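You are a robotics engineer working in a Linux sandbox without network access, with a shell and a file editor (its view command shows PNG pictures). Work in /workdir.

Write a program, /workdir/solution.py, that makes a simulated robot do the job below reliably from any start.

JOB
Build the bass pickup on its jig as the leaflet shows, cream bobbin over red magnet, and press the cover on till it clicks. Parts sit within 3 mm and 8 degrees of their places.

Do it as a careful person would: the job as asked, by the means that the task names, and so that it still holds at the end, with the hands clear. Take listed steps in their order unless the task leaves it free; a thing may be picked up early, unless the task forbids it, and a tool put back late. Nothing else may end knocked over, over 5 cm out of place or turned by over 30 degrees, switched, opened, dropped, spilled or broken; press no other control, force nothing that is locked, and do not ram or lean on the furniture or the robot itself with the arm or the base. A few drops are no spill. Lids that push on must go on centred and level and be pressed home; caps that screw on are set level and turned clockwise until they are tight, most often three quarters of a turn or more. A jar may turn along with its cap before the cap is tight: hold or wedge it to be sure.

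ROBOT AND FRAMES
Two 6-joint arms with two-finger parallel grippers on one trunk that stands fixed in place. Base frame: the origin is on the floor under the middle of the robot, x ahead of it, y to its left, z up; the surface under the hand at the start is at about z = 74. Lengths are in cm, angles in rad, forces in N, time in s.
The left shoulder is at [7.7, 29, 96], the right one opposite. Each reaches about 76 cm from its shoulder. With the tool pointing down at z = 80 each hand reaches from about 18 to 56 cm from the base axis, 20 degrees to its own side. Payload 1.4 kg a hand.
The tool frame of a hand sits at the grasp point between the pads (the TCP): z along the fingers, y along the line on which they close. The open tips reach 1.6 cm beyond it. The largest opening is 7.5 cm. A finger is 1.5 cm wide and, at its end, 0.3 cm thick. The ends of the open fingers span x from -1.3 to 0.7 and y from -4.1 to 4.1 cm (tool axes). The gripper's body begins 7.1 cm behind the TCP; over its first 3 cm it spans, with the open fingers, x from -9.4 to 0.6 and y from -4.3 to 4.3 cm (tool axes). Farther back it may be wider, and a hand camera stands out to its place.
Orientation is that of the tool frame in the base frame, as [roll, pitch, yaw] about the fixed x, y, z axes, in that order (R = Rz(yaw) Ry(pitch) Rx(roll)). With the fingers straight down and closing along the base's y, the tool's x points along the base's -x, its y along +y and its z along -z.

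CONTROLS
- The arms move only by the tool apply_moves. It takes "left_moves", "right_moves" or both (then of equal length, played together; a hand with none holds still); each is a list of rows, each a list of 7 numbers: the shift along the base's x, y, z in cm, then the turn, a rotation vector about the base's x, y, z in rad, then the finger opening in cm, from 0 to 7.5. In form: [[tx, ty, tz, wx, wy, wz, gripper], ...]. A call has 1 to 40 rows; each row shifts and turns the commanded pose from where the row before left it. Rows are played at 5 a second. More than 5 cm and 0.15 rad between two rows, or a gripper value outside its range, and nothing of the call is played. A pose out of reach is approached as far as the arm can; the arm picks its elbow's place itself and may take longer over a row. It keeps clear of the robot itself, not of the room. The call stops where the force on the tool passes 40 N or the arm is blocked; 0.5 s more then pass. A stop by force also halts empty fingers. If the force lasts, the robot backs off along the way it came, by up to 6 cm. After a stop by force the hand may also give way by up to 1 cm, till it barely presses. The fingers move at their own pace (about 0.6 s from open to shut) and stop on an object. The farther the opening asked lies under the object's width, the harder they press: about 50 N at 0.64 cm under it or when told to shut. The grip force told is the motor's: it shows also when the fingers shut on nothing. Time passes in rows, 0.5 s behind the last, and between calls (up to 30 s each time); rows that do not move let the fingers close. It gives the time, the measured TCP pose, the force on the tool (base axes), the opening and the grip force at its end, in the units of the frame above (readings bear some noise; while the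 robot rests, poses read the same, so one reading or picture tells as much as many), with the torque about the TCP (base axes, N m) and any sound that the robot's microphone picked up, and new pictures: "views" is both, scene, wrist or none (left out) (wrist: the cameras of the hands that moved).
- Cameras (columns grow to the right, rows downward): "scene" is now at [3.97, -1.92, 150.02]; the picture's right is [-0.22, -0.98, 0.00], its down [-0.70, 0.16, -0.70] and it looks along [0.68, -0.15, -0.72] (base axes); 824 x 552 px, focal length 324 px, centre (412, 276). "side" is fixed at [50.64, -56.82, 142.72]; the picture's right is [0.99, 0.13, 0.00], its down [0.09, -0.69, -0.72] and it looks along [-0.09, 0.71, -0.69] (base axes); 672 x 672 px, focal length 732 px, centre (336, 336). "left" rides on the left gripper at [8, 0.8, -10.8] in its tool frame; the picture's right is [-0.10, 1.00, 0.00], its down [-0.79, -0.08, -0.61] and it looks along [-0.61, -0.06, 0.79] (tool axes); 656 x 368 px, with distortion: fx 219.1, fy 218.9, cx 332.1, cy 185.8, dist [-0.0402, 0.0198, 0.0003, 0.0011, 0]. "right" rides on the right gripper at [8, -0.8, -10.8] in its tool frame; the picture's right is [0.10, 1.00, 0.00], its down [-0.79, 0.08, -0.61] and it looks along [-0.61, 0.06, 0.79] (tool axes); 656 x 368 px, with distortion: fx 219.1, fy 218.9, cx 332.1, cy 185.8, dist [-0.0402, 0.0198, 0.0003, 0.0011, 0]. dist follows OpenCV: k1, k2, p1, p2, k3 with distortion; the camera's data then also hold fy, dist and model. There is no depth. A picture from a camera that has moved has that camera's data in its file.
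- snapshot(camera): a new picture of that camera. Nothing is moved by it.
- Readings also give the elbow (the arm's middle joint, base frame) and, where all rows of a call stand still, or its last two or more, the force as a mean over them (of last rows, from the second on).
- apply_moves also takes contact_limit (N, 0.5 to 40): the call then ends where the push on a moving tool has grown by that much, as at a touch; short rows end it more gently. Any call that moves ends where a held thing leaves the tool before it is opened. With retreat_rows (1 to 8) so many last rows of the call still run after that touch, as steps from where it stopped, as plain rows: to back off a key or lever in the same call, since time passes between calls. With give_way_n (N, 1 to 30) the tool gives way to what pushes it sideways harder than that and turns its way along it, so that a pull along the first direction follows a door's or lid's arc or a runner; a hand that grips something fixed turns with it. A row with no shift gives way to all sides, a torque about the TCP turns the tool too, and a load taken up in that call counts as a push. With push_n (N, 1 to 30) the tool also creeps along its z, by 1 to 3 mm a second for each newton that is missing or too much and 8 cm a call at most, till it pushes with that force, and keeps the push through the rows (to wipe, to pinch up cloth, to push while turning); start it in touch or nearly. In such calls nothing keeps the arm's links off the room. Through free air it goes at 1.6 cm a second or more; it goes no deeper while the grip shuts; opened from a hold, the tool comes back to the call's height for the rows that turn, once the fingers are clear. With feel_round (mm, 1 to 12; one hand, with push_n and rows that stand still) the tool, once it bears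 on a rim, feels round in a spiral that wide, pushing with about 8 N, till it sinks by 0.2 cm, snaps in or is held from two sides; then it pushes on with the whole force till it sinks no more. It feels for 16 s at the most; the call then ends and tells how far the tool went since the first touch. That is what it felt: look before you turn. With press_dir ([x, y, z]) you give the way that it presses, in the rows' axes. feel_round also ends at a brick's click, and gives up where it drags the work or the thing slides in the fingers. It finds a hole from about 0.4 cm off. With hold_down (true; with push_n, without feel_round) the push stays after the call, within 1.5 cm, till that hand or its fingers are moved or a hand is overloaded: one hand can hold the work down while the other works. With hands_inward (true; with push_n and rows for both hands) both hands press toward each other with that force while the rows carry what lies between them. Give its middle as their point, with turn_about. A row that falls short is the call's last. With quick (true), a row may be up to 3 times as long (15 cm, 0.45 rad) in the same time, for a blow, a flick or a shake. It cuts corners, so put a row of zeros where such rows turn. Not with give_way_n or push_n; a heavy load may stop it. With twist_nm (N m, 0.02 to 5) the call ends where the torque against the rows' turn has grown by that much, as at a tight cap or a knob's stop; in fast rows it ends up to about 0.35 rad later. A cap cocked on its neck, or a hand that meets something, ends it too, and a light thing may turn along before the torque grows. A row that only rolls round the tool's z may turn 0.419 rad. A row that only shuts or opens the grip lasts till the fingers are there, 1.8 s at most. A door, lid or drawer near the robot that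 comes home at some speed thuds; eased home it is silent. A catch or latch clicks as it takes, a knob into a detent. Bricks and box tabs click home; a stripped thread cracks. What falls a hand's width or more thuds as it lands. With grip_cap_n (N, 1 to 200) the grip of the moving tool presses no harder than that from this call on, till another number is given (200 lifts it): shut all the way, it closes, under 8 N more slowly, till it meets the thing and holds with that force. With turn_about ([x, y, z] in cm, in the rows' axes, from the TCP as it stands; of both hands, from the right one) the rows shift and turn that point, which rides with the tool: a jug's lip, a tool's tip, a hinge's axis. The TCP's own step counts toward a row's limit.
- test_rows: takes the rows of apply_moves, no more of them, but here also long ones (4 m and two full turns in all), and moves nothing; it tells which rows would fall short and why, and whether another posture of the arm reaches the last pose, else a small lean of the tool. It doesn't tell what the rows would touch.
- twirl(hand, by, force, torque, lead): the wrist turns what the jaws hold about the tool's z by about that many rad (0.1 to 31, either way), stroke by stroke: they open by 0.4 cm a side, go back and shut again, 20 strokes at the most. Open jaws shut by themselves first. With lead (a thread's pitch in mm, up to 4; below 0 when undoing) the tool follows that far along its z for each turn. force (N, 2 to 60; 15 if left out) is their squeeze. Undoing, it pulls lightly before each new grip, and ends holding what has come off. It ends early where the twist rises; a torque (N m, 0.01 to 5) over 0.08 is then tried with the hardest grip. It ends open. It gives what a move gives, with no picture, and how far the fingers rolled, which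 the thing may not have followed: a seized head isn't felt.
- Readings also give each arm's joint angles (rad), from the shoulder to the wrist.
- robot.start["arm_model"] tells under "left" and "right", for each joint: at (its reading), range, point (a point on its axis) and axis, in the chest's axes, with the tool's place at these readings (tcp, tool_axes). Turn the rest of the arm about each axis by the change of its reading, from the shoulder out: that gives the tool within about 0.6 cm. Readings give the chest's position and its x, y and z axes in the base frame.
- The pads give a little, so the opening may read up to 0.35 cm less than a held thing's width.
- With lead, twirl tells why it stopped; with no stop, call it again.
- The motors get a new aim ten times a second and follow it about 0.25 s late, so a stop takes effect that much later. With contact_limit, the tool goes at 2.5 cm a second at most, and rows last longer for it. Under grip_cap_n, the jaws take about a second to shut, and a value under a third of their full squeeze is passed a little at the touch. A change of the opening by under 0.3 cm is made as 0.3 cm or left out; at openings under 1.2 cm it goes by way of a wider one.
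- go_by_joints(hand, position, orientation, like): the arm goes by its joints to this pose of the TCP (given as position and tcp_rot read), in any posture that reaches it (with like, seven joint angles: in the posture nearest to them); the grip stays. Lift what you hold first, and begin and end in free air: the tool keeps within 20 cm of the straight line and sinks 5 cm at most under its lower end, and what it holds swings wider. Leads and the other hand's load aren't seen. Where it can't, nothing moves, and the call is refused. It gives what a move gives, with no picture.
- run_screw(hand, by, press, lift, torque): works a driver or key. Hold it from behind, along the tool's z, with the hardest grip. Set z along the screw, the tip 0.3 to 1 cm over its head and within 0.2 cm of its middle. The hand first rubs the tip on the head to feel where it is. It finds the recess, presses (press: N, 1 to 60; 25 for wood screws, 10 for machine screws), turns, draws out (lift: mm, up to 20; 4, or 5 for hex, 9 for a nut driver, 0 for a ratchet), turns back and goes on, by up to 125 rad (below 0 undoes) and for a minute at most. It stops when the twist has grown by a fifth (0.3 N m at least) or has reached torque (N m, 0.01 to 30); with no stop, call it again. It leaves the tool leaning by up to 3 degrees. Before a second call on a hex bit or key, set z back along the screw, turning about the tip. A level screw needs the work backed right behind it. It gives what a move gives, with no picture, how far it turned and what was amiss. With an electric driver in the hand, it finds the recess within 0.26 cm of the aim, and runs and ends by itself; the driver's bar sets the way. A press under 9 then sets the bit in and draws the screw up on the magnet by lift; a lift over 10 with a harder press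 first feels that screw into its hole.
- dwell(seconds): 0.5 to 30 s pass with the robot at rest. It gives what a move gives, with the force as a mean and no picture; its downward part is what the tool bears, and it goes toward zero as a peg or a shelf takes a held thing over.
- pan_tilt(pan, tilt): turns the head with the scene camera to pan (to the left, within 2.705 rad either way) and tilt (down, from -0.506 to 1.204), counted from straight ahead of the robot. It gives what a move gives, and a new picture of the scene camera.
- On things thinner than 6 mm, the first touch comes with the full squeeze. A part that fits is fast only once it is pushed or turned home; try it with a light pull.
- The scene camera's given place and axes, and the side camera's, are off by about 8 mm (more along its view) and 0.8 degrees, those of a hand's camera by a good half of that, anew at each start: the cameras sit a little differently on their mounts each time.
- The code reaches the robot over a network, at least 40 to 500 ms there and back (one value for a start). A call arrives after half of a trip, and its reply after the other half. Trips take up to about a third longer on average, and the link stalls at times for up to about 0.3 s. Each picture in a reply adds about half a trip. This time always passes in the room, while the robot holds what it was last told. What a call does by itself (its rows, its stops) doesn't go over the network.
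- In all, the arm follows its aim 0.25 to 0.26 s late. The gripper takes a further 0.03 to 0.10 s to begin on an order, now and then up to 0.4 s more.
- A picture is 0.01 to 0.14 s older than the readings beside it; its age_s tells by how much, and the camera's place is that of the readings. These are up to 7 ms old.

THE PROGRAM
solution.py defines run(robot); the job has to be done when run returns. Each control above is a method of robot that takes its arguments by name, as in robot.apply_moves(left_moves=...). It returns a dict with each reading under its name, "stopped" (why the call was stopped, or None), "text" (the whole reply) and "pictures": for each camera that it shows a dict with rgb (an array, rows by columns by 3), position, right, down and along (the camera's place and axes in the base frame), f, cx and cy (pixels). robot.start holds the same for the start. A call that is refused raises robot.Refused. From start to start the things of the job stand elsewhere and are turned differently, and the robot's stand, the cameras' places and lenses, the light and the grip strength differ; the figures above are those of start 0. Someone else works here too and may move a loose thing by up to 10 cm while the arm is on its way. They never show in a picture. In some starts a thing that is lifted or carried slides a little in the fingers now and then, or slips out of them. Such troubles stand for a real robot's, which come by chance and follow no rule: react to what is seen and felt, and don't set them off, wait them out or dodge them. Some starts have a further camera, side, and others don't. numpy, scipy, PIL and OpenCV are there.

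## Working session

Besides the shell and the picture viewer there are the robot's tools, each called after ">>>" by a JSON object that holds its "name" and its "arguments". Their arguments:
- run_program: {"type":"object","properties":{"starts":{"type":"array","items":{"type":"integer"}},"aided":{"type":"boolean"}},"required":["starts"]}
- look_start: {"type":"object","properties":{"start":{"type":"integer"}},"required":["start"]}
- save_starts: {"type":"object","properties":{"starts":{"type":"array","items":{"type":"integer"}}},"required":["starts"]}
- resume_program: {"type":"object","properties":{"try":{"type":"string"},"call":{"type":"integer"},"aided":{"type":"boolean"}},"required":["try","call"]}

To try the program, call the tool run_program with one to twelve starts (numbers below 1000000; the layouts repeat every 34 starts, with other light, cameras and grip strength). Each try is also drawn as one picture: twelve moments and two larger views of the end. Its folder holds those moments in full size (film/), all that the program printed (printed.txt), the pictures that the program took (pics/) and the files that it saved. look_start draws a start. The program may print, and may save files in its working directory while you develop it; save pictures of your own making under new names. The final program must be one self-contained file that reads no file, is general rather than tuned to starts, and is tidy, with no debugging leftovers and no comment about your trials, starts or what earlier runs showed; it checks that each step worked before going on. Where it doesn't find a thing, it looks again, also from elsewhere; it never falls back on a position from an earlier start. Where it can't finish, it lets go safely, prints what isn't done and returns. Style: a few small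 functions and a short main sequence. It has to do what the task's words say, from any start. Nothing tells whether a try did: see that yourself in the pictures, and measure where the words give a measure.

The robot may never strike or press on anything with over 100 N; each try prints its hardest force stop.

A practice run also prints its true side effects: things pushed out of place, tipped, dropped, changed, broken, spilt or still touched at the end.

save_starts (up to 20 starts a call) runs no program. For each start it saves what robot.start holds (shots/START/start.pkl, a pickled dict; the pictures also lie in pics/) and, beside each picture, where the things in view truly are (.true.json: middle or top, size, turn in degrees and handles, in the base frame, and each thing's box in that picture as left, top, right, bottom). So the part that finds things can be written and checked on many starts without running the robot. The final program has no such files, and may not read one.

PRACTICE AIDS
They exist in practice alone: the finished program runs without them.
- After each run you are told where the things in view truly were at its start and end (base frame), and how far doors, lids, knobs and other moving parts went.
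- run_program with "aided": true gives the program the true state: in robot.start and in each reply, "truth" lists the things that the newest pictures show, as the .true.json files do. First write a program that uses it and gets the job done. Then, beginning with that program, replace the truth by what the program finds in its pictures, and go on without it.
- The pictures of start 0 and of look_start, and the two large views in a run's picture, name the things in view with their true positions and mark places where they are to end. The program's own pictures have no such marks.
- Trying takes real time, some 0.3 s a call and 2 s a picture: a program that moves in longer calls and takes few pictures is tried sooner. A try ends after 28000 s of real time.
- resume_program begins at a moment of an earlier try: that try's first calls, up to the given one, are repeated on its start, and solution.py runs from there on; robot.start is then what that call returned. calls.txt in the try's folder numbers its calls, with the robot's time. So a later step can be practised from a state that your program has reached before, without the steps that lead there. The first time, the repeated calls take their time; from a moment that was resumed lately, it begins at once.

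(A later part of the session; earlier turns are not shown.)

```bash
cd /workdir && cat src/e_work.py
```

```text
# ---------------------------------------------------------------- planning

GRIP_DEPTH = dict(plate=0.55, magnet=0.42, bobbin=0.42, pole=0.55, cover=0.4)
# Heights over the seat: where a part hovers clear of all, where its landing aims, and below which it is in.
LANDING = dict(plate=(1.25, 0.65, 0.7), magnet=(1.55, 0.1, 0.22), bobbin=(1.15, 0.5, 0.63),
               pole=(1.6, 0.8, 0.7), cover=(2.6, 1.3, 1.4))
ON_TOP = dict(pole=1.22, bobbin=0.76)  # the height over its seat of a part that has missed its hole or studs
# A part that lands beside its place slides away from the shoulder under the push, so it lands this much short.
SHORT = dict(plate=0.04, magnet=0.025, bobbin=0.06, pole=0.16, cover=0.12)
DEPTHS = (0, 0, 0.1, -0.1, 0, 0.2, -0.2, 0.1, -0.1)  # landings spread along the line of sight, where it is least sure


def is_toppled(part, T):
    return part.kind == "pole" and tilt(T) > 45


def span(part, grasp):
    """The opening at which the fingers go over the part."""
    width = np.ptp(apply(inv(grasp), part.hull)[:, 1])
    return 6.0 if part.kind == "cover" else min(width, part.size[1] + 1) + 1


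def grasps(part, T, askew):
    """Poses of the tool in the frame of a part at pose T, each with its cost, the best first."""
    roll, size = upright(part, T)
    height = size[2] / 2 - GRIP_DEPTH[part.kind]
    if part.kind == "cover":  # too far off to be spanned from the side: the fingertips go into two opposite holes
        return [(abs(lean - 39) / 10, pose((0, 0, height)) @ attitude(turn + diagonal, lean) @ pose(-CORNER))
                for lean, diagonal, turn in product((38, 43, 33, 48, 28), (-20.6, 20.6), (90, -90))]
    holds = [(0, 0, 0)]  # along the part, skew and cant
    if is_toppled(part, T):  # only a hold near its end lets it be stood up
        height, holds = -0.27, [(-0.4, 0, 0)] + [(0, skew, 0) for skew in range(-42, 43, 14)]
    elif part.kind != "pole":
        holds = list(product((0, 0.6, -0.6, 1.2, -1.2, 1.8, -1.8), [0], [0]))
        if askew:
            slants = [*product([0], (0, 12, -12, 24, -24)), *product((20, -20), (12, -12))]
            holds = [(along, *slant) for along in (0, 0.6, -0.6, 1.2, -1.2, 1.8, -1.8, 2.6, -2.6) for slant in slants]
    elif askew:
        holds = [(0, skew, 0) for skew in range(-75, 91, 15)]
    options = [(abs(lean - 32) / 12 + abs(along) + abs(skew) / (25 if part.kind == "pole" else 6) + abs(cant) / 4,
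                roll @ spin(2, turn) @ pose((along, 0, height)) @ spin(0, cant) @ attitude(skew, lean) @ pose(-CORNER))
               for turn, lean, (along, skew, cant) in product((0, 180), [*range(-10, 50, 5), 42.5], holds)]
    return sorted(options, key=first)


def set_down_effort(bench, hand, part, tool, room=0.8):
    """How awkward it is to set the part down with the tool there; infinite if the fingertips would land first."""
    tips_clear = apply(tool, TIPS)[:, 2].min() > TABLE + 0.12 * (part.kind == "pole")
    return bench.effort(hand, tool, part, room) if tips_clear else np.inf


def choose(bench, part, T, goals, askew=False):
    """The cost, the hand and the grasp of the best way to carry the part from pose T to one of the goals."""
    best, touched = (np.inf, None, None), [part] + [part.base] * (part.kind != "pole")
    for (cost, grasp), hand in product(grasps(part, T, askew), bench.hands):
        tool, cost = T @ grasp, cost + 0.3 * (hand.side == "left")
        if cost > best[0]:
            continue
        room = bench.room(np.maximum(apply(tool, finger_points(span(part, grasp))), (-99, -99, TABLE + 0.2)), *touched)
        cost += 0.7 * sum(norm(gap(tool, missed) * (1, 1, 1, 5, 5, 5)) < 1 for missed in part.missed)
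        cost += 0 if room > 0.1 else 40 - 60 * room if room > -0.3 else np.inf
        if cost < best[0]:
            cost += 0.5 * bench.effort(hand, tool, part)
        if cost < best[0]:
            cost += min(extra + set_down_effort(bench, hand, part, goal @ grasp) for extra, goal in goals)
            best = min(best, (cost, hand, grasp), key=first)
    return best


def spare_places(bench, part):
    """Free places on the table where the right hand can take the part, first those where it can lean far."""
    margin = frame_points(part.size[0] + 2, part.size[1] + 4, 0.1)
    steps = sorted(product(range(11, 26, 2), range(-10, 10, 2)), key=lambda step: np.hypot(step[0] - 15, step[1] - 1))
    spots = [bench.jig.pose @ level(y, x, part.size[2] / 2 - 1, heading(part.offset)) for x, y in steps]
    tools = [[spin(2, turn) @ attitude(0, lean) @ pose(-CORNER) for turn in (0, 180)] for lean in (43, 37, 30)]
    return (T for pair, T in product(tools, spots) if bench.room(apply(raised(T, 0.3), margin), part) > 0.25
            and min(bench.effort(bench.hands[1], T @ tool, part, 1.2) for tool in pair) < 1)


def spare_poses(part, places):
    """Ways to set the part down there, each with its cost.

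    A magnet on its edge goes down aslant, to fall flat. A toppled pole is stood up, or else laid ready for that.
    """
    T, lies = part.holder.pose @ part.pose if part.holder else part.pose, [(0, np.eye(4))]
    if part.kind == "magnet" and (part.holder.opening < 0.85 if part.holder else tilt(T) > 45):
        lies = [(0, pose((0, 0, 0.4)) @ spin(0, roll)) for roll in (48, -48, 132, -132)]
    elif is_toppled(part, T):
        lies = [(0, level(0, 0, 0.07, yaw) @ spin(1, pitch) @ spin(0, flip))
                for yaw, pitch, flip in product((85, 100), (10, -10), (0, 180))]
        lies += [(6, level(0, 0, -0.42, yaw) @ spin(1, 90)) for yaw in (-30, 60)]
    return [(cost, place @ spin(2, turn) @ lie) for place, turn, (cost, lie) in product(places, (0, 180), lies)]


def plan(bench, part):
    """A hand, a grasp, and whether they bring the part to its seat or only to a spare place.

    A magnet always goes by way of a spare place, where a hand sees it and the jig together.
    """
    seats, cost = [(0, T) for T in part.seats()], np.inf
    if tilt(part.pose) < 45 and (part.taken or part.kind != "magnet"):
        cost, hand, grasp = choose(bench, part, part.pose, seats)
    places = list(islice(spare_places(bench, part), 2)) if cost > 2.5 else []
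    if places:
        askew = part.kind in ("magnet", "pole") or tilt(part.pose) > 8
        there, *way = choose(bench, part, part.pose, spare_poses(part, places), askew)
        if 1.5 + 0.3 * there + min(choose(bench, part, places[0], seats)[0], 30) < cost:
            return *way, False
    if cost == np.inf:
        raise Mishap("no grasp reaches it")
    return hand, grasp, True


# ---------------------------------------------------------------- handling

FRESH = doubt(0.08, 0.05, 0.08, 1.0, 0.6, 1.0)  # how a part may sit in the fingers: just taken, or held
SNUG = doubt(0.02, 0.02, 0.02, 0.3, 0.3, 0.3)


def is_centred(part, play):
    """A magnet that lies farther aside than that may be riding on one of the plate's ribs."""
    return part.kind != "magnet" or abs(part.misfit()[1][:, 1]).max() < play


def is_seated(part):
    """Whether the part is in its place; the cover is seated here before it is pressed."""
    step, corners = part.misfit()
    is_down = abs(corners[:, 2].max()) < (0.5 if part.kind == "cover" else 0.2)
    return is_down and norm(step[:2]) < 0.26 and norm(step[3:]) < 0.09


def is_stuck(part):
    """Whether a part that isn't seated stands so near over its place that a light push may do."""
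    return part.kind != "magnet" and tilt(part.pose) < 15 and norm(part.misfit()[0][:2]) < 0.26


def check_grip(bench, hand, part, cov=SNUG):
    """Measure how the part sits between the fingers."""
    if hand.opening < part.size[1:].min() * 0.5:
        raise Mishap("it is not in the hand")
    usual, before, sights = part.match, part.pose, [bench.sight(hand, part)]
    plain, down = part.kind != "pole", np.r_[hand.pose[2, :3], 0, 0, 0]
    slid = doubt(0.03 + 0.3 * plain, 0.04, 0.03 + 0.3 * plain, 0.7, 4, 0.7) + 0.2 ** 2 * np.outer(down, down)
    measure(part, sights, (before, cov, 0), (before, slid, 0.12))
    if plain and part.match < 0.7 * usual:
        steps = RNG.multivariate_normal(np.zeros(6), np.diag([0.6, 0, 0.6, 0, 0.2, 0]) ** 2, 14)
        measure(part, sights, (part.pose, cov, 0), *[(nudge(before, step), slid, 0.15) for step in steps])


def squared(part, T):
    """Shutting fingers bring a part at pose T midway between them, and turn it till it lies flat on their pads."""
    axis = max(np.r_[T[:3, :3].T, -T[:3, :3].T], key=lambda v: v[1])
    turn = unit(np.cross(axis, (0, 1, 0))) * np.arccos(min(axis[1], 1)) * (part.kind != "cover")
    T = pose(CORNER, turn) @ pose(-CORNER) @ T
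    return pose((0, -T[1, 3], 0)) @ T


def pick(bench, part):
    """Take the part. True if the grasp is one that reaches its seat."""
    hand, grasp, direct = plan(bench, part)
    part.missed.append(part.pose @ grasp)
    bench.call(hand)
    bench.travel(hand, raised(part.pose @ grasp, 3.5), grip=span(part, grasp), look=True)
    if not bench.look(hand, part, doubt(0.2, 0.2, 0.08, 0.4, 0.4, 1.5)):
        raise Mishap("it is not where it was seen")
    hand.ease(raised(part.pose @ grasp, GRIP_DEPTH[part.kind] + 0.8 + 0.2 * is_toppled(part, part.pose)), 0.4)
    if not bench.look(hand, part, doubt(0.12, 0.12, 0.06, 0.3, 0.3, 1)):
        raise Mishap("it is not where it was seen")
    hand.ease(part.pose @ grasp, 0.11, lift=0.8)
    part.pose, part.holder, part.taken, part.taken_at = squared(part, inv(hand.pose) @ part.pose), hand, True, hand.pose
    hand.hold(4, grip=0)
    hand.rise(2.2, look=True)
    check_grip(bench, hand, part, FRESH)
    part.missed.pop()
    return direct


def release(hand, part):
    """Open the fingers a little and draw them up."""
    part.pose, part.holder = hand.pose @ part.pose, None
    hand.hold(2, grip=hand.opening + (0.65 if part.kind == "pole" else 0.9))
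    hand.rise(2.5)


def way_down(bench, hand, part):
    """Where the tool sets the held part on the table, level if it can; failing that, where it took the part."""
    pitches = [(abs(pitch) / 2, abs(np.radians(pitch)) * part.size[0] / 2, spin(1, pitch))
               for pitch in (0, 8, -8, 20, -20, 35, -35)]
    best = (np.inf, part.taken_at)
    for count, place in enumerate(islice(spare_places(bench, part), 60)):
        for (cost, T), (extra, height, turn) in product(spare_poses(part, [place]), pitches):
            tool = raised(T, height) @ turn @ inv(part.pose)
            cost += extra - tilt(tool) / 30 + set_down_effort(bench, hand, part, tool, 0.4)
            best = min(best, (cost, tool), key=first)
        if count > 0 and best[0] < 2:
            break
    return best[1]


def put_aside(bench, hand, part):
    tool = way_down(bench, hand, part)
    bench.travel(hand, raised(tool, 3), look=True)
    bench.orient(hand)
    hand.settle(raised(tool, 1.5))
    hand.ease(raised(tool, 0.8), 0.3)
    hand.sink(min(hand.pose[2, 3] - tool[2, 3] - 0.1, 0.8), 1.5)
    hand.relax()
    release(hand, part)


def hover(bench, hand, part, aim, aside):
    """Settle over the part's seat till the picture shows it that far aside. False if it never does."""
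    for tolerance in (0.06, 0.07, 0.09, 0.12, 0.2):
        hand.settle(aim(LANDING[part.kind][0], aside), look=True)
        check_grip(bench, hand, part)
        if hand.view.oriented and norm(part.misfit()[0][:2] - aside) < tolerance:
            return True
    return False


def has_slipped_in(part):
    """Whether the part, still in the fingers, has gone down into its place."""
    step, corners = part.misfit()
    return corners[:, 2].max() < LANDING[part.kind][2] and norm(step[:2]) < 0.5 and is_centred(part, 0.1)


def better_lead(hand, part, lead):
    """How far aside to hover after a landing that has missed."""
    step = part.misfit()[0]
    if part.kind == "magnet":
        return np.clip(lead - 0.5 * step[:2], -0.2, 0.2)
    if abs(step[2] / ON_TOP.get(part.kind, np.inf) - 1) < 0.2:  # its known height tells how far it is from the camera
        ray = hand.pose[:3, :3] @ (part.pose - hand.eye)[:3, 3]
        return 0.8 * (step[2] - ON_TOP[part.kind]) * ray[:2] / ray[2] - SHORT[part.kind] * hand.outward()
    return lead


def insert(bench, hand, part):
    """Land the part on its place again and again, till it slips in. False if it never does."""
    side = np.argmin([bench.effort(hand, T @ inv(part.pose), part, 0.4) for T in part.seats()])

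    def aim(height, aside=(0, 0)):
        return pose((*aside, height)) @ part.seats()[side] @ inv(part.pose)

    def well_held():
        too_deep = part.kind == "magnet" and apply(inv(part.pose), CORNER)[2] < -0.25
        return bench.effort(hand, aim(0), part, 0.4) < 7 and not too_deep

    if not well_held():
        return False
    high, low, _ = LANDING[part.kind]
    bench.travel(hand, aim(high + 1.5), look=True)
    check_grip(bench, hand, part)
    hand.settle(aim(high + 0.6))
    lead = -SHORT[part.kind] * hand.outward()
    sweep = unit((hand.pose @ hand.eye)[:2, 2]) * (part.kind not in ("magnet", "pole"))
    for attempt, depth in enumerate(DEPTHS):
        if not well_held():
            break
        if hover(bench, hand, part, aim, lead + depth * sweep + RNG.normal(0, min(0.03 * attempt, 0.06), 2)):
            hand.sink(max(part.misfit()[0][2] - low, 0.2), 2, look=True)
            if bench.orient(hand):
                if has_slipped_in(part):
                    hand.relax()
                    if is_centred(part, 0.13):  # the hand shifts a little as it stops pushing
                        return True
                lead = better_lead(hand, part, lead)
    hand.rise(2.5)
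    hand.restate()
    return False


def press(bench, part, force, along=0.0):
    """Push on the part's top with the shut fingertips, harder and harder, up to that force or till it clicks."""
    top = part.pose @ pose((along, 0, part.size[2] / 2 + 0.1))
    hands = sorted(bench.hands, key=lambda hand: hand.pose[2, 3])
    tools = ((hand, top @ attitude(yaw, lean) @ pose(-CORNER))
             for hand, lean, yaw in product(hands, range(20, 50, 4), (90, -90)))
    hand, tool = next((way for way in tools if bench.effort(*way, part) < 0.7), (None, None))
    if hand is None:
        raise Mishap("it can't be reached to be pressed")
    bench.call(hand)
    bench.travel(hand, raised(tool, 2.5), grip=0, look=True)
    bench.orient(hand)
    hand.ease(raised(tool, 0.8), 0.15)
    hand.sink(0.8, 2)
    for pushed in range(2, force, 2):  # the arm is stiffer against a slanting push, and stops if it trails by 15 cm
        hand.play([hand.command + hand.strain(2, 0.45 * (pushed >= 10))] * 2)
        if hand.clicked or hand.lead() > 13.5:
            break
    hand.relax()
    hand.rise(2.5)


def fasten(part):
    """From now on the part is a landmark."""
    seat = part.seats()[0]
    yaw = heading(seat) + (heading(part.pose) - heading(seat) + 90) % 180 - 90
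    part.pose, part.fixed = level(*part.pose[:2, 3], seat[2, 3], yaw), True


def get_clear(bench, part):
    """After a mishap: note if the part has left the hand, and lift the hands."""
    hand = part.holder
    if hand and hand.opening < 0.3:
        part.pose, part.holder = level(*hand.pose[:2, 3], TABLE + part.size[2] / 2, 0), None
    for hand in bench.hands:
        if hand.pose[2, 3] < TABLE + 8:
            hand.rise(3)
            hand.restate()


def install(bench, part):
    """Bring the part to its seat, in as many tries as it takes."""
    trouble = pressed = direct = False
    for attempt in range(16):
        try:
            if trouble:
                get_clear(bench, part)
            trouble = False
            if not part.holder:
                bench.locate(part)
                if is_seated(part) and (is_centred(part, 0.135) or attempt >= 5):
                    return fasten(part)
                pressed = not pressed and is_stuck(part)
                if pressed:
                    press(bench, part, 6)
                    continue
                direct = pick(bench, part)
            if direct and insert(bench, part.holder, part):
                release(part.holder, part)
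            else:
                put_aside(bench, part.holder, part)
        except Mishap as mishap:
            print(f"{part.label}: {mishap}; trying again")
            trouble = True
    raise Mishap(f"the {part.label} does not go into its place")


def prepare(bench):
    """Find the things with the head, from another angle if need be, and calibrate both hands on the jig."""
    left, right = bench.hands
    for pan in (0, 0.3, -0.3):
        with suppress(Mishap):
            view = bench.overview(pan)
            bench.find_fixtures(view)
            bench.find_parts(view)
            bench.find_rests(view)
            if min(bench.jig.match, bench.tray.match) > 0.25 and bench.calibrate(right) and bench.measure_tray(right):
                if bench.calibrate(left):
                    return
    raise Mishap("the jig and the tray can't be made out")


def snap_home(bench, cover):
    """Press the cover on till it clicks: in the middle, else toward its ends."""
    for hand in bench.hands:
        hand.clicked = False
    for along in (0, 2, -2, 0):
        try:
            press(bench, cover, 30, along)
        except Mishap as mishap:
            print(f"pressing the cover: {mishap}")
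            get_clear(bench, cover)
        if any(hand.clicked for hand in bench.hands):
            return
        cover.fixed = False
        install(bench, cover)
    raise Mishap("the cover is on, but no click was heard")


def withdraw(bench):
    """Set down whatever is still held, and take the hands away."""
    for part in bench.parts:
        with suppress(Mishap):
            if part.holder:
                get_clear(bench, part)
            if part.holder:
                put_aside(bench, part.holder, part)
    for hand in bench.hands:
        with suppress(Mishap):
            bench.park(hand)


def run(robot):
    bench = Bench(robot)
    try:
        prepare(bench)
        for part in bench.parts:
            install(bench, part)
        snap_home(bench, bench.cover)
        print("The pickup is built and its cover has clicked.")
    except Exception as trouble:  # whatever it is, the hands must let go and get clear
        missing = [part.label for part in bench.parts if not part.fixed]
        print(f"Not done: {trouble}. Not in place:", ", ".join(missing) or "nothing")
    withdraw(bench)
```

```bash
cd /workdir && cat src/c_arm.py; cat mk.sh sm.sh; cat dev/hook.py; ls dev
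```

```text
# -------------------------------------------------------------------- arms

JOINTS = [0, 1, 3, 4, 5, 6]
FRICTION = np.array([4.5, 18, 16, 16, 8, 8]) * 1e-3  # how far each joint trails its command
BACKLASH = np.array([2.5, 1.6, 1.2, 2.0, 4.5, 2.0]) * 1e-3
USUAL_SAG = np.array([0, -2, -16, 7, 0, 0]) * 1e-3  # how far the commands must lead to bear the arm's weight
MOST_SAG = np.array([8, 35, 50, 50, 15, 8]) * 1e-3
EASY = np.array([0.1, 0.1, 0.5, 0.22, 0.1, 0.1])  # how far the joints had best keep from their limits
BENT = 0.4  # the least angle of the elbow, as a stretched arm can't be steered
STIFFNESS = np.array([80, 80, 80, 10, 10, 10.0])  # N m per rad
CORNER = np.array([0.55, 0, 1.63])  # the fingertips' corner on the camera's side
TIPS = np.array([CORNER, CORNER * (-1, 1, 1)])


class Mishap(Exception):
    """A step did not go as planned."""


def attitude(yaw, lean):
    """Fingers down, the camera behind them as seen along yaw, the tips leant away from it."""
    return spin(2, yaw) @ spin(1, 180 - lean)


class Hand:
    """An arm whose pose is the true one, as far as its camera has shown the readings' errors."""

    def __init__(self, robot, side):
        self.robot, self.side, self.sign = robot, side, 1 if side == "left" else -1
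        model, chest = robot.start["arm_model"][side], np.array(robot.start["chest position"])
        self.q = self.zero = np.array(model["at"])[JOINTS]
        self.ends = (np.array(model["range"])[JOINTS] + (0.02, -0.02)).T
        self.ends[0, 2] = BENT
        self.limits = self.ends + np.outer((1, -1), [0.08, 0.08, 0.11, 0.05, 0.08, 0.03])
        self.points, self.axes = np.array(model["point"])[JOINTS] + chest, unit(np.array(model["axis"])[JOINTS])
        self.tool = pose(model["tcp"] + chest, Rotation.from_matrix(np.array(model["tool_axes"]).T).as_matrix())
        self.bias = np.zeros(9)  # six joint offsets and a shift of the base
        self.bias_cov = np.diag([0.025, 0.006, 0.008, 0.035, 0.03, 0.04, 1.5, 1.3, 0.3]) ** 2
        self.sag, self.way, self.grip, self.clicked = USUAL_SAG, np.zeros(6), 7.5, False
        self.barred = []  # joint angles that the robot would not go to
        self.read(robot.start)
        self.command = self.q
        self.eye = inv(self.reading) @ self.view.pose

    def chain(self, q):
        """The tool's pose at these joint angles, and its Jacobian."""
        T, points, axes = np.eye(4), [], []
        for point, axis, angle in zip(self.points, self.axes, q - self.zero):
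            points.append(apply(T, point))
            axes.append(T[:3, :3] @ axis)
            turn = cv2.Rodrigues(axis * angle)[0]
            T = T @ pose(point - turn @ point, turn)
        T = T @ self.tool
        return T, np.c_[np.cross(axes, T[:3, 3] - points), axes].T

    def solve(self, target, q, limits=(-9, 9)):
        """Joint angles as near to the target as the limits allow, and the miss that is left."""
        scale = np.array([1, 1, 1, 12, 12, 12])
        for _ in range(25):
            T, J = self.chain(q)
            miss, J = gap(T, target) * scale, J * scale[:, None]
            if norm(miss) < 1e-3:
                break
            pull = J.T @ miss
            J = J * ~((q <= limits[0]) & (pull < 0) | (q >= limits[1]) & (pull > 0))
            step = np.linalg.solve(J.T @ J + np.eye(6), J.T @ miss)
            q = np.clip(q + step / max(1, abs(step).max() / 0.4), *limits)
        return q, norm(miss)

    def joints(self, target, q=None):
        """The joint readings at which the tool truly is at the target, and the miss."""
        q = np.array([0, 0.9, 1.1, 0.8, 1.57, 0]) if q is None else q
        q, miss = self.solve(pose(-self.bias[6:]) @ target, q + self.bias[:6], self.limits + self.bias[:6])
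        return q - self.bias[:6], miss

    def effort(self, target):
        """How awkward the pose is: nought with all joints far from their limits, infinite out of reach."""
        q, miss = self.joints(target)
        if miss > 0.03 or self.joints(raised(target, 2.5), q)[1] > 0.3:
            return np.inf
        slack = np.minimum(q - self.limits[0], self.limits[1] - q)
        return 12 * (np.maximum(1 - slack / EASY, 0) ** 2).sum() + 3 * sum(norm(q - bar) < 0.25 for bar in self.barred)

    def at(self, q):
        return pose(self.bias[6:]) @ self.chain(q + self.bias[:6])[0]

    def sees(self, thing):
        """From the frame in which the thing's pose is given to the camera's."""
        return inv(self.eye if thing.holder is self else self.pose @ self.eye)

    def bulk(self):
        return np.vstack([HAND_BULK, apply(self.eye, CAMERA_BULK)])

    def hulls(self):
        return [apply(inv(self.eye), hull) for hull in finger_hulls(self.opening) + [GRIPPER_BODY]]

    def read(self, reply):
        self.reply, self.opening = reply, reply[self.side + "_opening"]
        sounds = [text for text in reply["text"].split("\n") if text.startswith("heard")]
        self.clicked |= any("snap" in sound or "click" in sound for sound in sounds)
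        shots = reply.get("pictures") or {}
        self.view = View(shots[self.side]) if self.side in shots else None
        turn = Rotation.from_euler("xyz", reply[self.side + "_tcp_rot"]).as_matrix()
        self.reading = pose(reply[self.side + "_position"], turn)
        self.q = self.solve(self.reading, np.array(reply[self.side + "_joint angles"])[JOINTS])[0]
        self.predict()

    def predict(self):
        T, J = self.chain(self.q + self.bias[:6])
        self.pose, self.slopes = pose(self.bias[6:]) @ T, np.c_[J, np.eye(6)[:, :3]]
        self.cov = self.slopes @ self.bias_cov @ self.slopes.T

    def loosen(self, factor):
        self.bias_cov = self.bias_cov + np.diag(factor * np.r_[BACKLASH, 0.03, 0.03, 0.03]) ** 2
        self.predict()

    def learn(self, seen, cov):
        """Take in a measured pose of the tool."""
        gain = self.bias_cov @ self.slopes.T @ inv(self.cov)
        self.bias_cov = self.bias_cov - gain @ (self.cov - cov) @ gain.T
        for _ in range(2):
            self.bias = self.bias + gain @ gap(self.pose, seen)
            self.predict()

    def play(self, path, grip=None, look=False, **options):
        """Command these joint angles, one set a row."""
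        self.grip = self.grip if grip is None else float(np.clip(grip, 0, 7.5))
        rows, before, path = [], self.chain(self.command)[0], np.clip(path, *self.ends)
        for q in path:
            after = self.chain(q)[0]
            step = gap(before, after)
            count = int(max(norm(step[:3]) / 4.8, norm(step[3:]) / 0.145)) + 1
            rows += [[*map(float, step / count), self.grip]] * count
            before = after
        while rows:
            batch, rows = rows[:40], rows[40:]
            if look and not rows:
                options["views"] = "wrist"
            try:
                self.read(self.robot.apply_moves(**{self.side + "_moves": batch}, **options))
            except self.robot.Refused as refusal:
                raise Mishap(refusal) from None
            if self.reply["stopped"] or "out of reach" in self.reply["text"]:
                self.barred += [] if self.reply["stopped"] else [path[-1]]
                self.command = self.q
                raise Mishap(self.reply["stopped"] or "out of reach")
        self.command = path[-1]

    def hold(self, rows=1, **options):
        self.play([self.command] * rows, **options)

    def restate(self):
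        """In free air, give the robot the commanded pose afresh, since the rows' small errors add up."""
        command = self.q + USUAL_SAG
        T = self.chain(command)[0]
        with suppress(self.robot.Refused):
            self.read(self.robot.go_by_joints(hand=self.side, position=T[:3, 3].tolist(),
                                              orientation=Rotation.from_matrix(T[:3, :3]).as_euler("xyz").tolist(),
                                              like=self.reply[self.side + "_joint angles"]))
            self.command, self.sag = command, USUAL_SAG

    def route(self, corners):
        """Rows of joint angles through these ones."""
        path = []
        for q, goal in zip(corners, corners[1:]):
            step = gap(self.at(q), self.at(goal))
            count = int(max(norm(step[:3]) / 3, norm(step[3:]) / 0.13, abs(goal - q).max() / 0.15)) + 1
            path += list(np.linspace(q, goal, count + 1)[1:])

    def rise(self, height, **options):
        """Straight up from where the tool is, all joints starting together."""
        back = self.joints(raised(self.pose, height), self.q)[0] - self.q
        start = self.q + self.sag + np.clip(back / abs(back).max() * 5, -1, 1) * FRICTION
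        self.play([start + back * k for k in (0, 0.08, 0.2, 0.4, 0.7, 1, 1)], **options)

    def outward(self):
        """The level direction from the shoulder to the tool."""
        return unit(self.pose[:2, 3] - self.points[1, :2])

    def strain(self, force, slant=0.0):
        """How far the joint commands must lead to push down with this force, and outward with a share of it."""
        return force * np.r_[slant * self.outward(), -1] @ self.chain(self.q)[1][:3] / 100 / STIFFNESS

    def lead(self):
        """How far the commanded place is ahead of the tool."""
        return norm(gap(self.reading, self.chain(self.command)[0])[:3])

    def settle(self, target, lift=1.2, **options):
        """Come down onto the target in free air, always the same way, so that the joints' friction repeats."""
        q = self.joints(target, self.q)[0]
        back = self.joints(raised(target, lift), q)[0] - q
        self.way = np.where((back < 0) & np.isin(range(6), (1, 2, 3)), -1, 1)
        aim, back = q + self.sag - self.way * FRICTION, back + 0.008 * self.way
        descent = [aim + back * 0.6 ** k for k in range(7)]
        self.play([aim + back + 2 * self.way * FRICTION] * 3 + descent + [aim] * 2, **options)
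        self.sag = np.clip(self.sag + 0.8 * np.clip(q - self.q, -0.03, 0.03), -MOST_SAG, MOST_SAG)

    def ease(self, target, within, **options):
        """Settle on the target again and again, till the tool is about that near to it."""
        for tolerance in within * np.array([1, 1, 1.2, 1.5, 2, 3]):
            self.settle(target, **options)
            if norm(gap(target, self.pose)[:3] * (0.6, 0.6, 1)) < tolerance:
                return
        raise Mishap("the hand does not get where it should")

    def sink(self, depth, force, **options):
        """After settling, go on straight down by that much, and then push with that force."""
        down = self.joints(raised(self.pose, -depth), self.q)[0] - self.q
        path = [self.command + down * k for k in np.linspace(0, 1, 3 + int(3 * abs(depth)))[1:]]
        self.play(path + [path[-1] + self.strain(force) * k for k in (0, 0.3, 0.6, 1, 1)], **options)

    def relax(self):
        """After sinking, stop pushing but stay there."""
        self.play(np.linspace(self.command, self.q + self.sag - self.way * FRICTION, 4)[1:])
#!/bin/sh
cd /workdir; cat src/*.py dev/hook.py "$@" > solution.py; python3 -m py_compile solution.py
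#!/bin/bash
# summary of a run: per start the events that matter
for d in runs/$1_start*; do echo "== $d $(grep END $d/trace.txt | cut -c1-40)"
awk '/LAND/{n++} /\] pick [a-z]* open/{p++} /\] install [a-z]* (True|False)/{printf "%s%s(%d,%d) ", substr($4,1,3), ($5=="True"?"":"-FAIL"), p, n; n=0; p=0} /\] press /{printf "press%s%s%s%s ", $5,$6,$7,$8} END{print ""}' $d/trace.txt
grep -E "PRINT|heard|Error|DROPPED" $d/trace.txt | cut -c1-130 | head -${2:-8}; done


# ---- development hooks
import pickle, time, sys, copy, builtins
np.set_printoptions(precision=2, suppress=True, linewidth=200)
TRACE = open("trace.txt", "w", buffering=1)
DEG = np.array([1, 1, 1, 57.3, 57.3, 57.3])
CALLS = [0, 0.0]
NPIC = dict(left=0, right=0, scene=0)
def say(*a): builtins.print(f"[{CALLS[0]} {CALLS[1]:.0f}s]", *a, file=TRACE)
def print(*a): say("PRINT", *a); builtins.print(*a)
class Spy:
    def __init__(s, r): s.r = r; s.start = r.start; s.Refused = r.Refused; s.truth = {}
    def __getattr__(s, n):
        def f(**k):
            o = getattr(s.r, n)(**k); CALLS[0] += 1; CALLS[1] = o.get("time", CALLS[1])
            odd = [l for l in o["text"].split("\n") if "reach" in l or not l.startswith(("time:", "left", "right", "chest", "head pan", "stops so far"))]
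            if o["stopped"] or odd: say("  !", n, o["stopped"], " | ".join(odd)[:400])
            for c in o.get("pictures") or {}: NPIC[c] = NPIC.get(c, 0) + 1
            if "truth" in o and o.get("pictures"): pickle.dump((CALLS[0], o["truth"]), open("truth.pkl", "ab"))
            return o
        return f
def off(part):
    T = part.holder.pose @ part.pose if part.holder else part.pose
    return gap(max(part.seats(), key=lambda S: S[:3, 0] @ T[:3, 0]), T) * DEG
def snap(b, hand):
    return dict(eye=hand.eye, opening=hand.opening, bias=hand.bias, bias_cov=hand.bias_cov, q=hand.q, sag=hand.sag,
                things=[(t.name, t.kind, t.pose, t.holder and t.holder.side, t.fixed) for t in b.things])
_fit, LAST = fit, []
def fit(*a, **k): r = _fit(*a, **k); LAST.append(r); return r
_orient, NOTE = Bench.orient, [""]
def orient(b, hand):
    before, h0 = snap(b, hand), hand.pose; LAST.clear()
    r = _orient(b, hand)
    NOTE[0] = f"[{' '.join(f'{f.match:.2f}/{f.seen}' for f in LAST)} dh {norm(gap(h0, hand.pose)[:3]):.2f}]"
    pickle.dump(dict(call=CALLS[0], side=hand.side, pic=NPIC[hand.side], thing=0, before=before, after=snap(b, hand)), open("fits.pkl", "ab"))
    if CALLS[0] < 16 and not b.parts[0].fixed: say("  cal", hand.side, NOTE[0], hand.bias[:6] * 1e3, hand.bias[6:])
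    return r
_sight, CUR = Bench.sight, [None, None]
def sight(b, hand, thing): CUR[:] = b, hand; return _sight(b, hand, thing)
_measure = measure
def measure(thing, sights, *options):
    b, hand = CUR
    before, p0 = snap(b, hand), thing.pose; LAST.clear()
    r = _measure(thing, sights, *options)
    pickle.dump(dict(call=CALLS[0], side=hand.side, pic=NPIC[hand.side], thing=b.things.index(thing), before=before, after=snap(b, hand), n=len(sights)), open("fits.pkl", "ab"))
    if (thing.fixed or thing.kind == "rest") and r: return r
    if thing.holder and thing.match > 0.45 and norm(gap(p0, thing.pose)[:3]) < 0.04 and norm(gap(p0, thing.pose)[3:]) < 0.02: return r
    near = thing.base is not None and thing.base.fixed and norm(off(thing)[:2]) < 1 and not thing.holder
    d = gap(p0, thing.pose) * DEG
    M = [f.match for f in LAST]
    say(f"  {hand.side[0]} {thing.name}{'*' if thing.holder else ''} {thing.match:.2f}#{M.index(thing.match)}{f'({M[0]:.2f})' if M.index(thing.match) else ''} {NOTE[0]} d {norm(d[:3]):.2f}/{norm(d[3:]):.1f}",
        f"OFF{off(thing).round(2)}" if near else "" if thing.holder else f"at{thing.pose[:3, 3]} {heading(thing.pose):.0f} {tilt(thing.pose):.0f}")
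    NOTE[0] = ""
    return r
_sink, _settle = Hand.sink, Hand.settle
HELD, RES = [None], []
def settle(H, target, *a, **k):
    _settle(H, target, *a, **k); g = gap(target, H.pose); RES.append(f"{norm(g[:2]):.2f}/{g[2]:.2f}")
    pickle.dump(dict(call=CALLS[0], side=H.side, g=g, q=H.q, sag=H.sag, way=H.way, cmd=H.command), open("settle.pkl", "ab"))
def sink(H, depth, force, **k):
    b = CUR[0]; part = next((t for t in b.parts if t.holder is H), None)
    o = part and off(part)
    _sink(H, depth, force, **k)
    if k.get("look"): LANDED[:] = [(part, o)]
LANDED = []
def orient2(b, hand):
    r = orient(b, hand)
    if LANDED:
        part, o = LANDED.pop()
        say(f"  LAND {NOTE[0]} {' '.join(RES[-4:])} from {o[:3].round(2)} to {off(part).round(2)} F{hand.reply[hand.side + '_wrist_force'][2]}"); NOTE[0] = ""; RES.clear()
    return r
Hand.sink, Hand.settle = sink, settle
_release = release
def release(hand, part):
    p0 = hand.pose; R = []; pl = hand.play
    def play(*a, **k): pl(*a, **k); R.append(gap(p0, hand.pose)[:3])
    hand.play = play
    try: _release(hand, part)
    finally: del hand.play
    say("  release", *R, "sag", (hand.sag * 1e3).round())
Bench.sight, Bench.orient = sight, orient2
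def traced(name, show=lambda r, *a: r):
    f = globals()[name]
    def g(*a, **k):
        try: r = f(*a, **k)
        except Mishap as e: say(name, "MISHAP", e); raise
        except Exception:
            import traceback; say("Error", traceback.format_exc()); raise
        say(name, next((x.name for x in a if isinstance(x, Thing)), ""), show(r, *a))
        return r
    globals()[name] = g
def showplan(r, b, part, *a):
    H, g, direct = r
    if H is None: return None
    T = part.pose @ g
    return f"{H.side} {direct} tilt {180 - tilt(T):.0f} yaw {np.degrees(np.arctan2(-T[0, 1], T[1, 1])):.0f} at {apply(g, CORNER)} q {np.degrees(H.joints(T)[0]).round()}"
traced("plan", showplan)
traced("pick", lambda r, b, part: f"open {part.holder.opening} corner {apply(inv(part.pose), CORNER)}")
traced("put_aside"); traced("install", lambda *a: True)
traced("press", lambda r, b, *a: (any(h.clicked for h in b.hands), RELAXED[-1]))
RELAXED, _relax = [None], Hand.relax
def relax(H): RELAXED.append((H.side[0], H.reply[H.side + "_wrist_force"][2], round(float(H.lead()), 1))); _relax(H)
Hand.relax = relax
_survey = Bench.survey
def survey(b, pole):
    r = _survey(b, pole); pickle.dump(dict(call=CALLS[0], pole=b.poles.index(pole), n=len(r)), open("survey.pkl", "ab")); return r
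Bench.survey = survey
_run = run
def run(robot):
    t0 = time.process_time()
    try: _run(Spy(robot))
    except Exception:
        import traceback; say(traceback.format_exc()); raise
    finally: say("END cpu", round(time.process_time() - t0), "pics", NPIC)
_restate = Hand.restate
def restate(H):
    p0, c0, s0 = H.pose, CALLS[0], H.sag; _restate(H)
    if p0[2, 3] < 90: say("  restate", "REFUSED" if CALLS[0] == c0 else "", p0[2, 3].round(1), gap(p0, H.pose) * DEG, (s0 * 1e3).round())
Hand.restate = restate
_play = Hand.play
def play(H, path, *a, **k):
    try: _play(H, path, *a, **k)
    finally:
        if len(path) == 2 and H.grip == 0 and H.lead() > 1.5:
            say("   push", H.side[0], H.reply[H.side + "_wrist_force"], round(float(H.lead()), 1), ((H.command - H.q) * 1e3).round(), H.pose[:3, 3].round(2), np.degrees(H.q).round())
Hand.play = play
cfg.py
drop.py
e1.py
e2.py
e3.py
e4.py
e5.py
ed.py
failins.py
hook.py
kin0.py
lib0.py
state.py
vis0.py
x1.py
x2.py
x3.py
x4.py
x5.py
x6.py
xc.py
```

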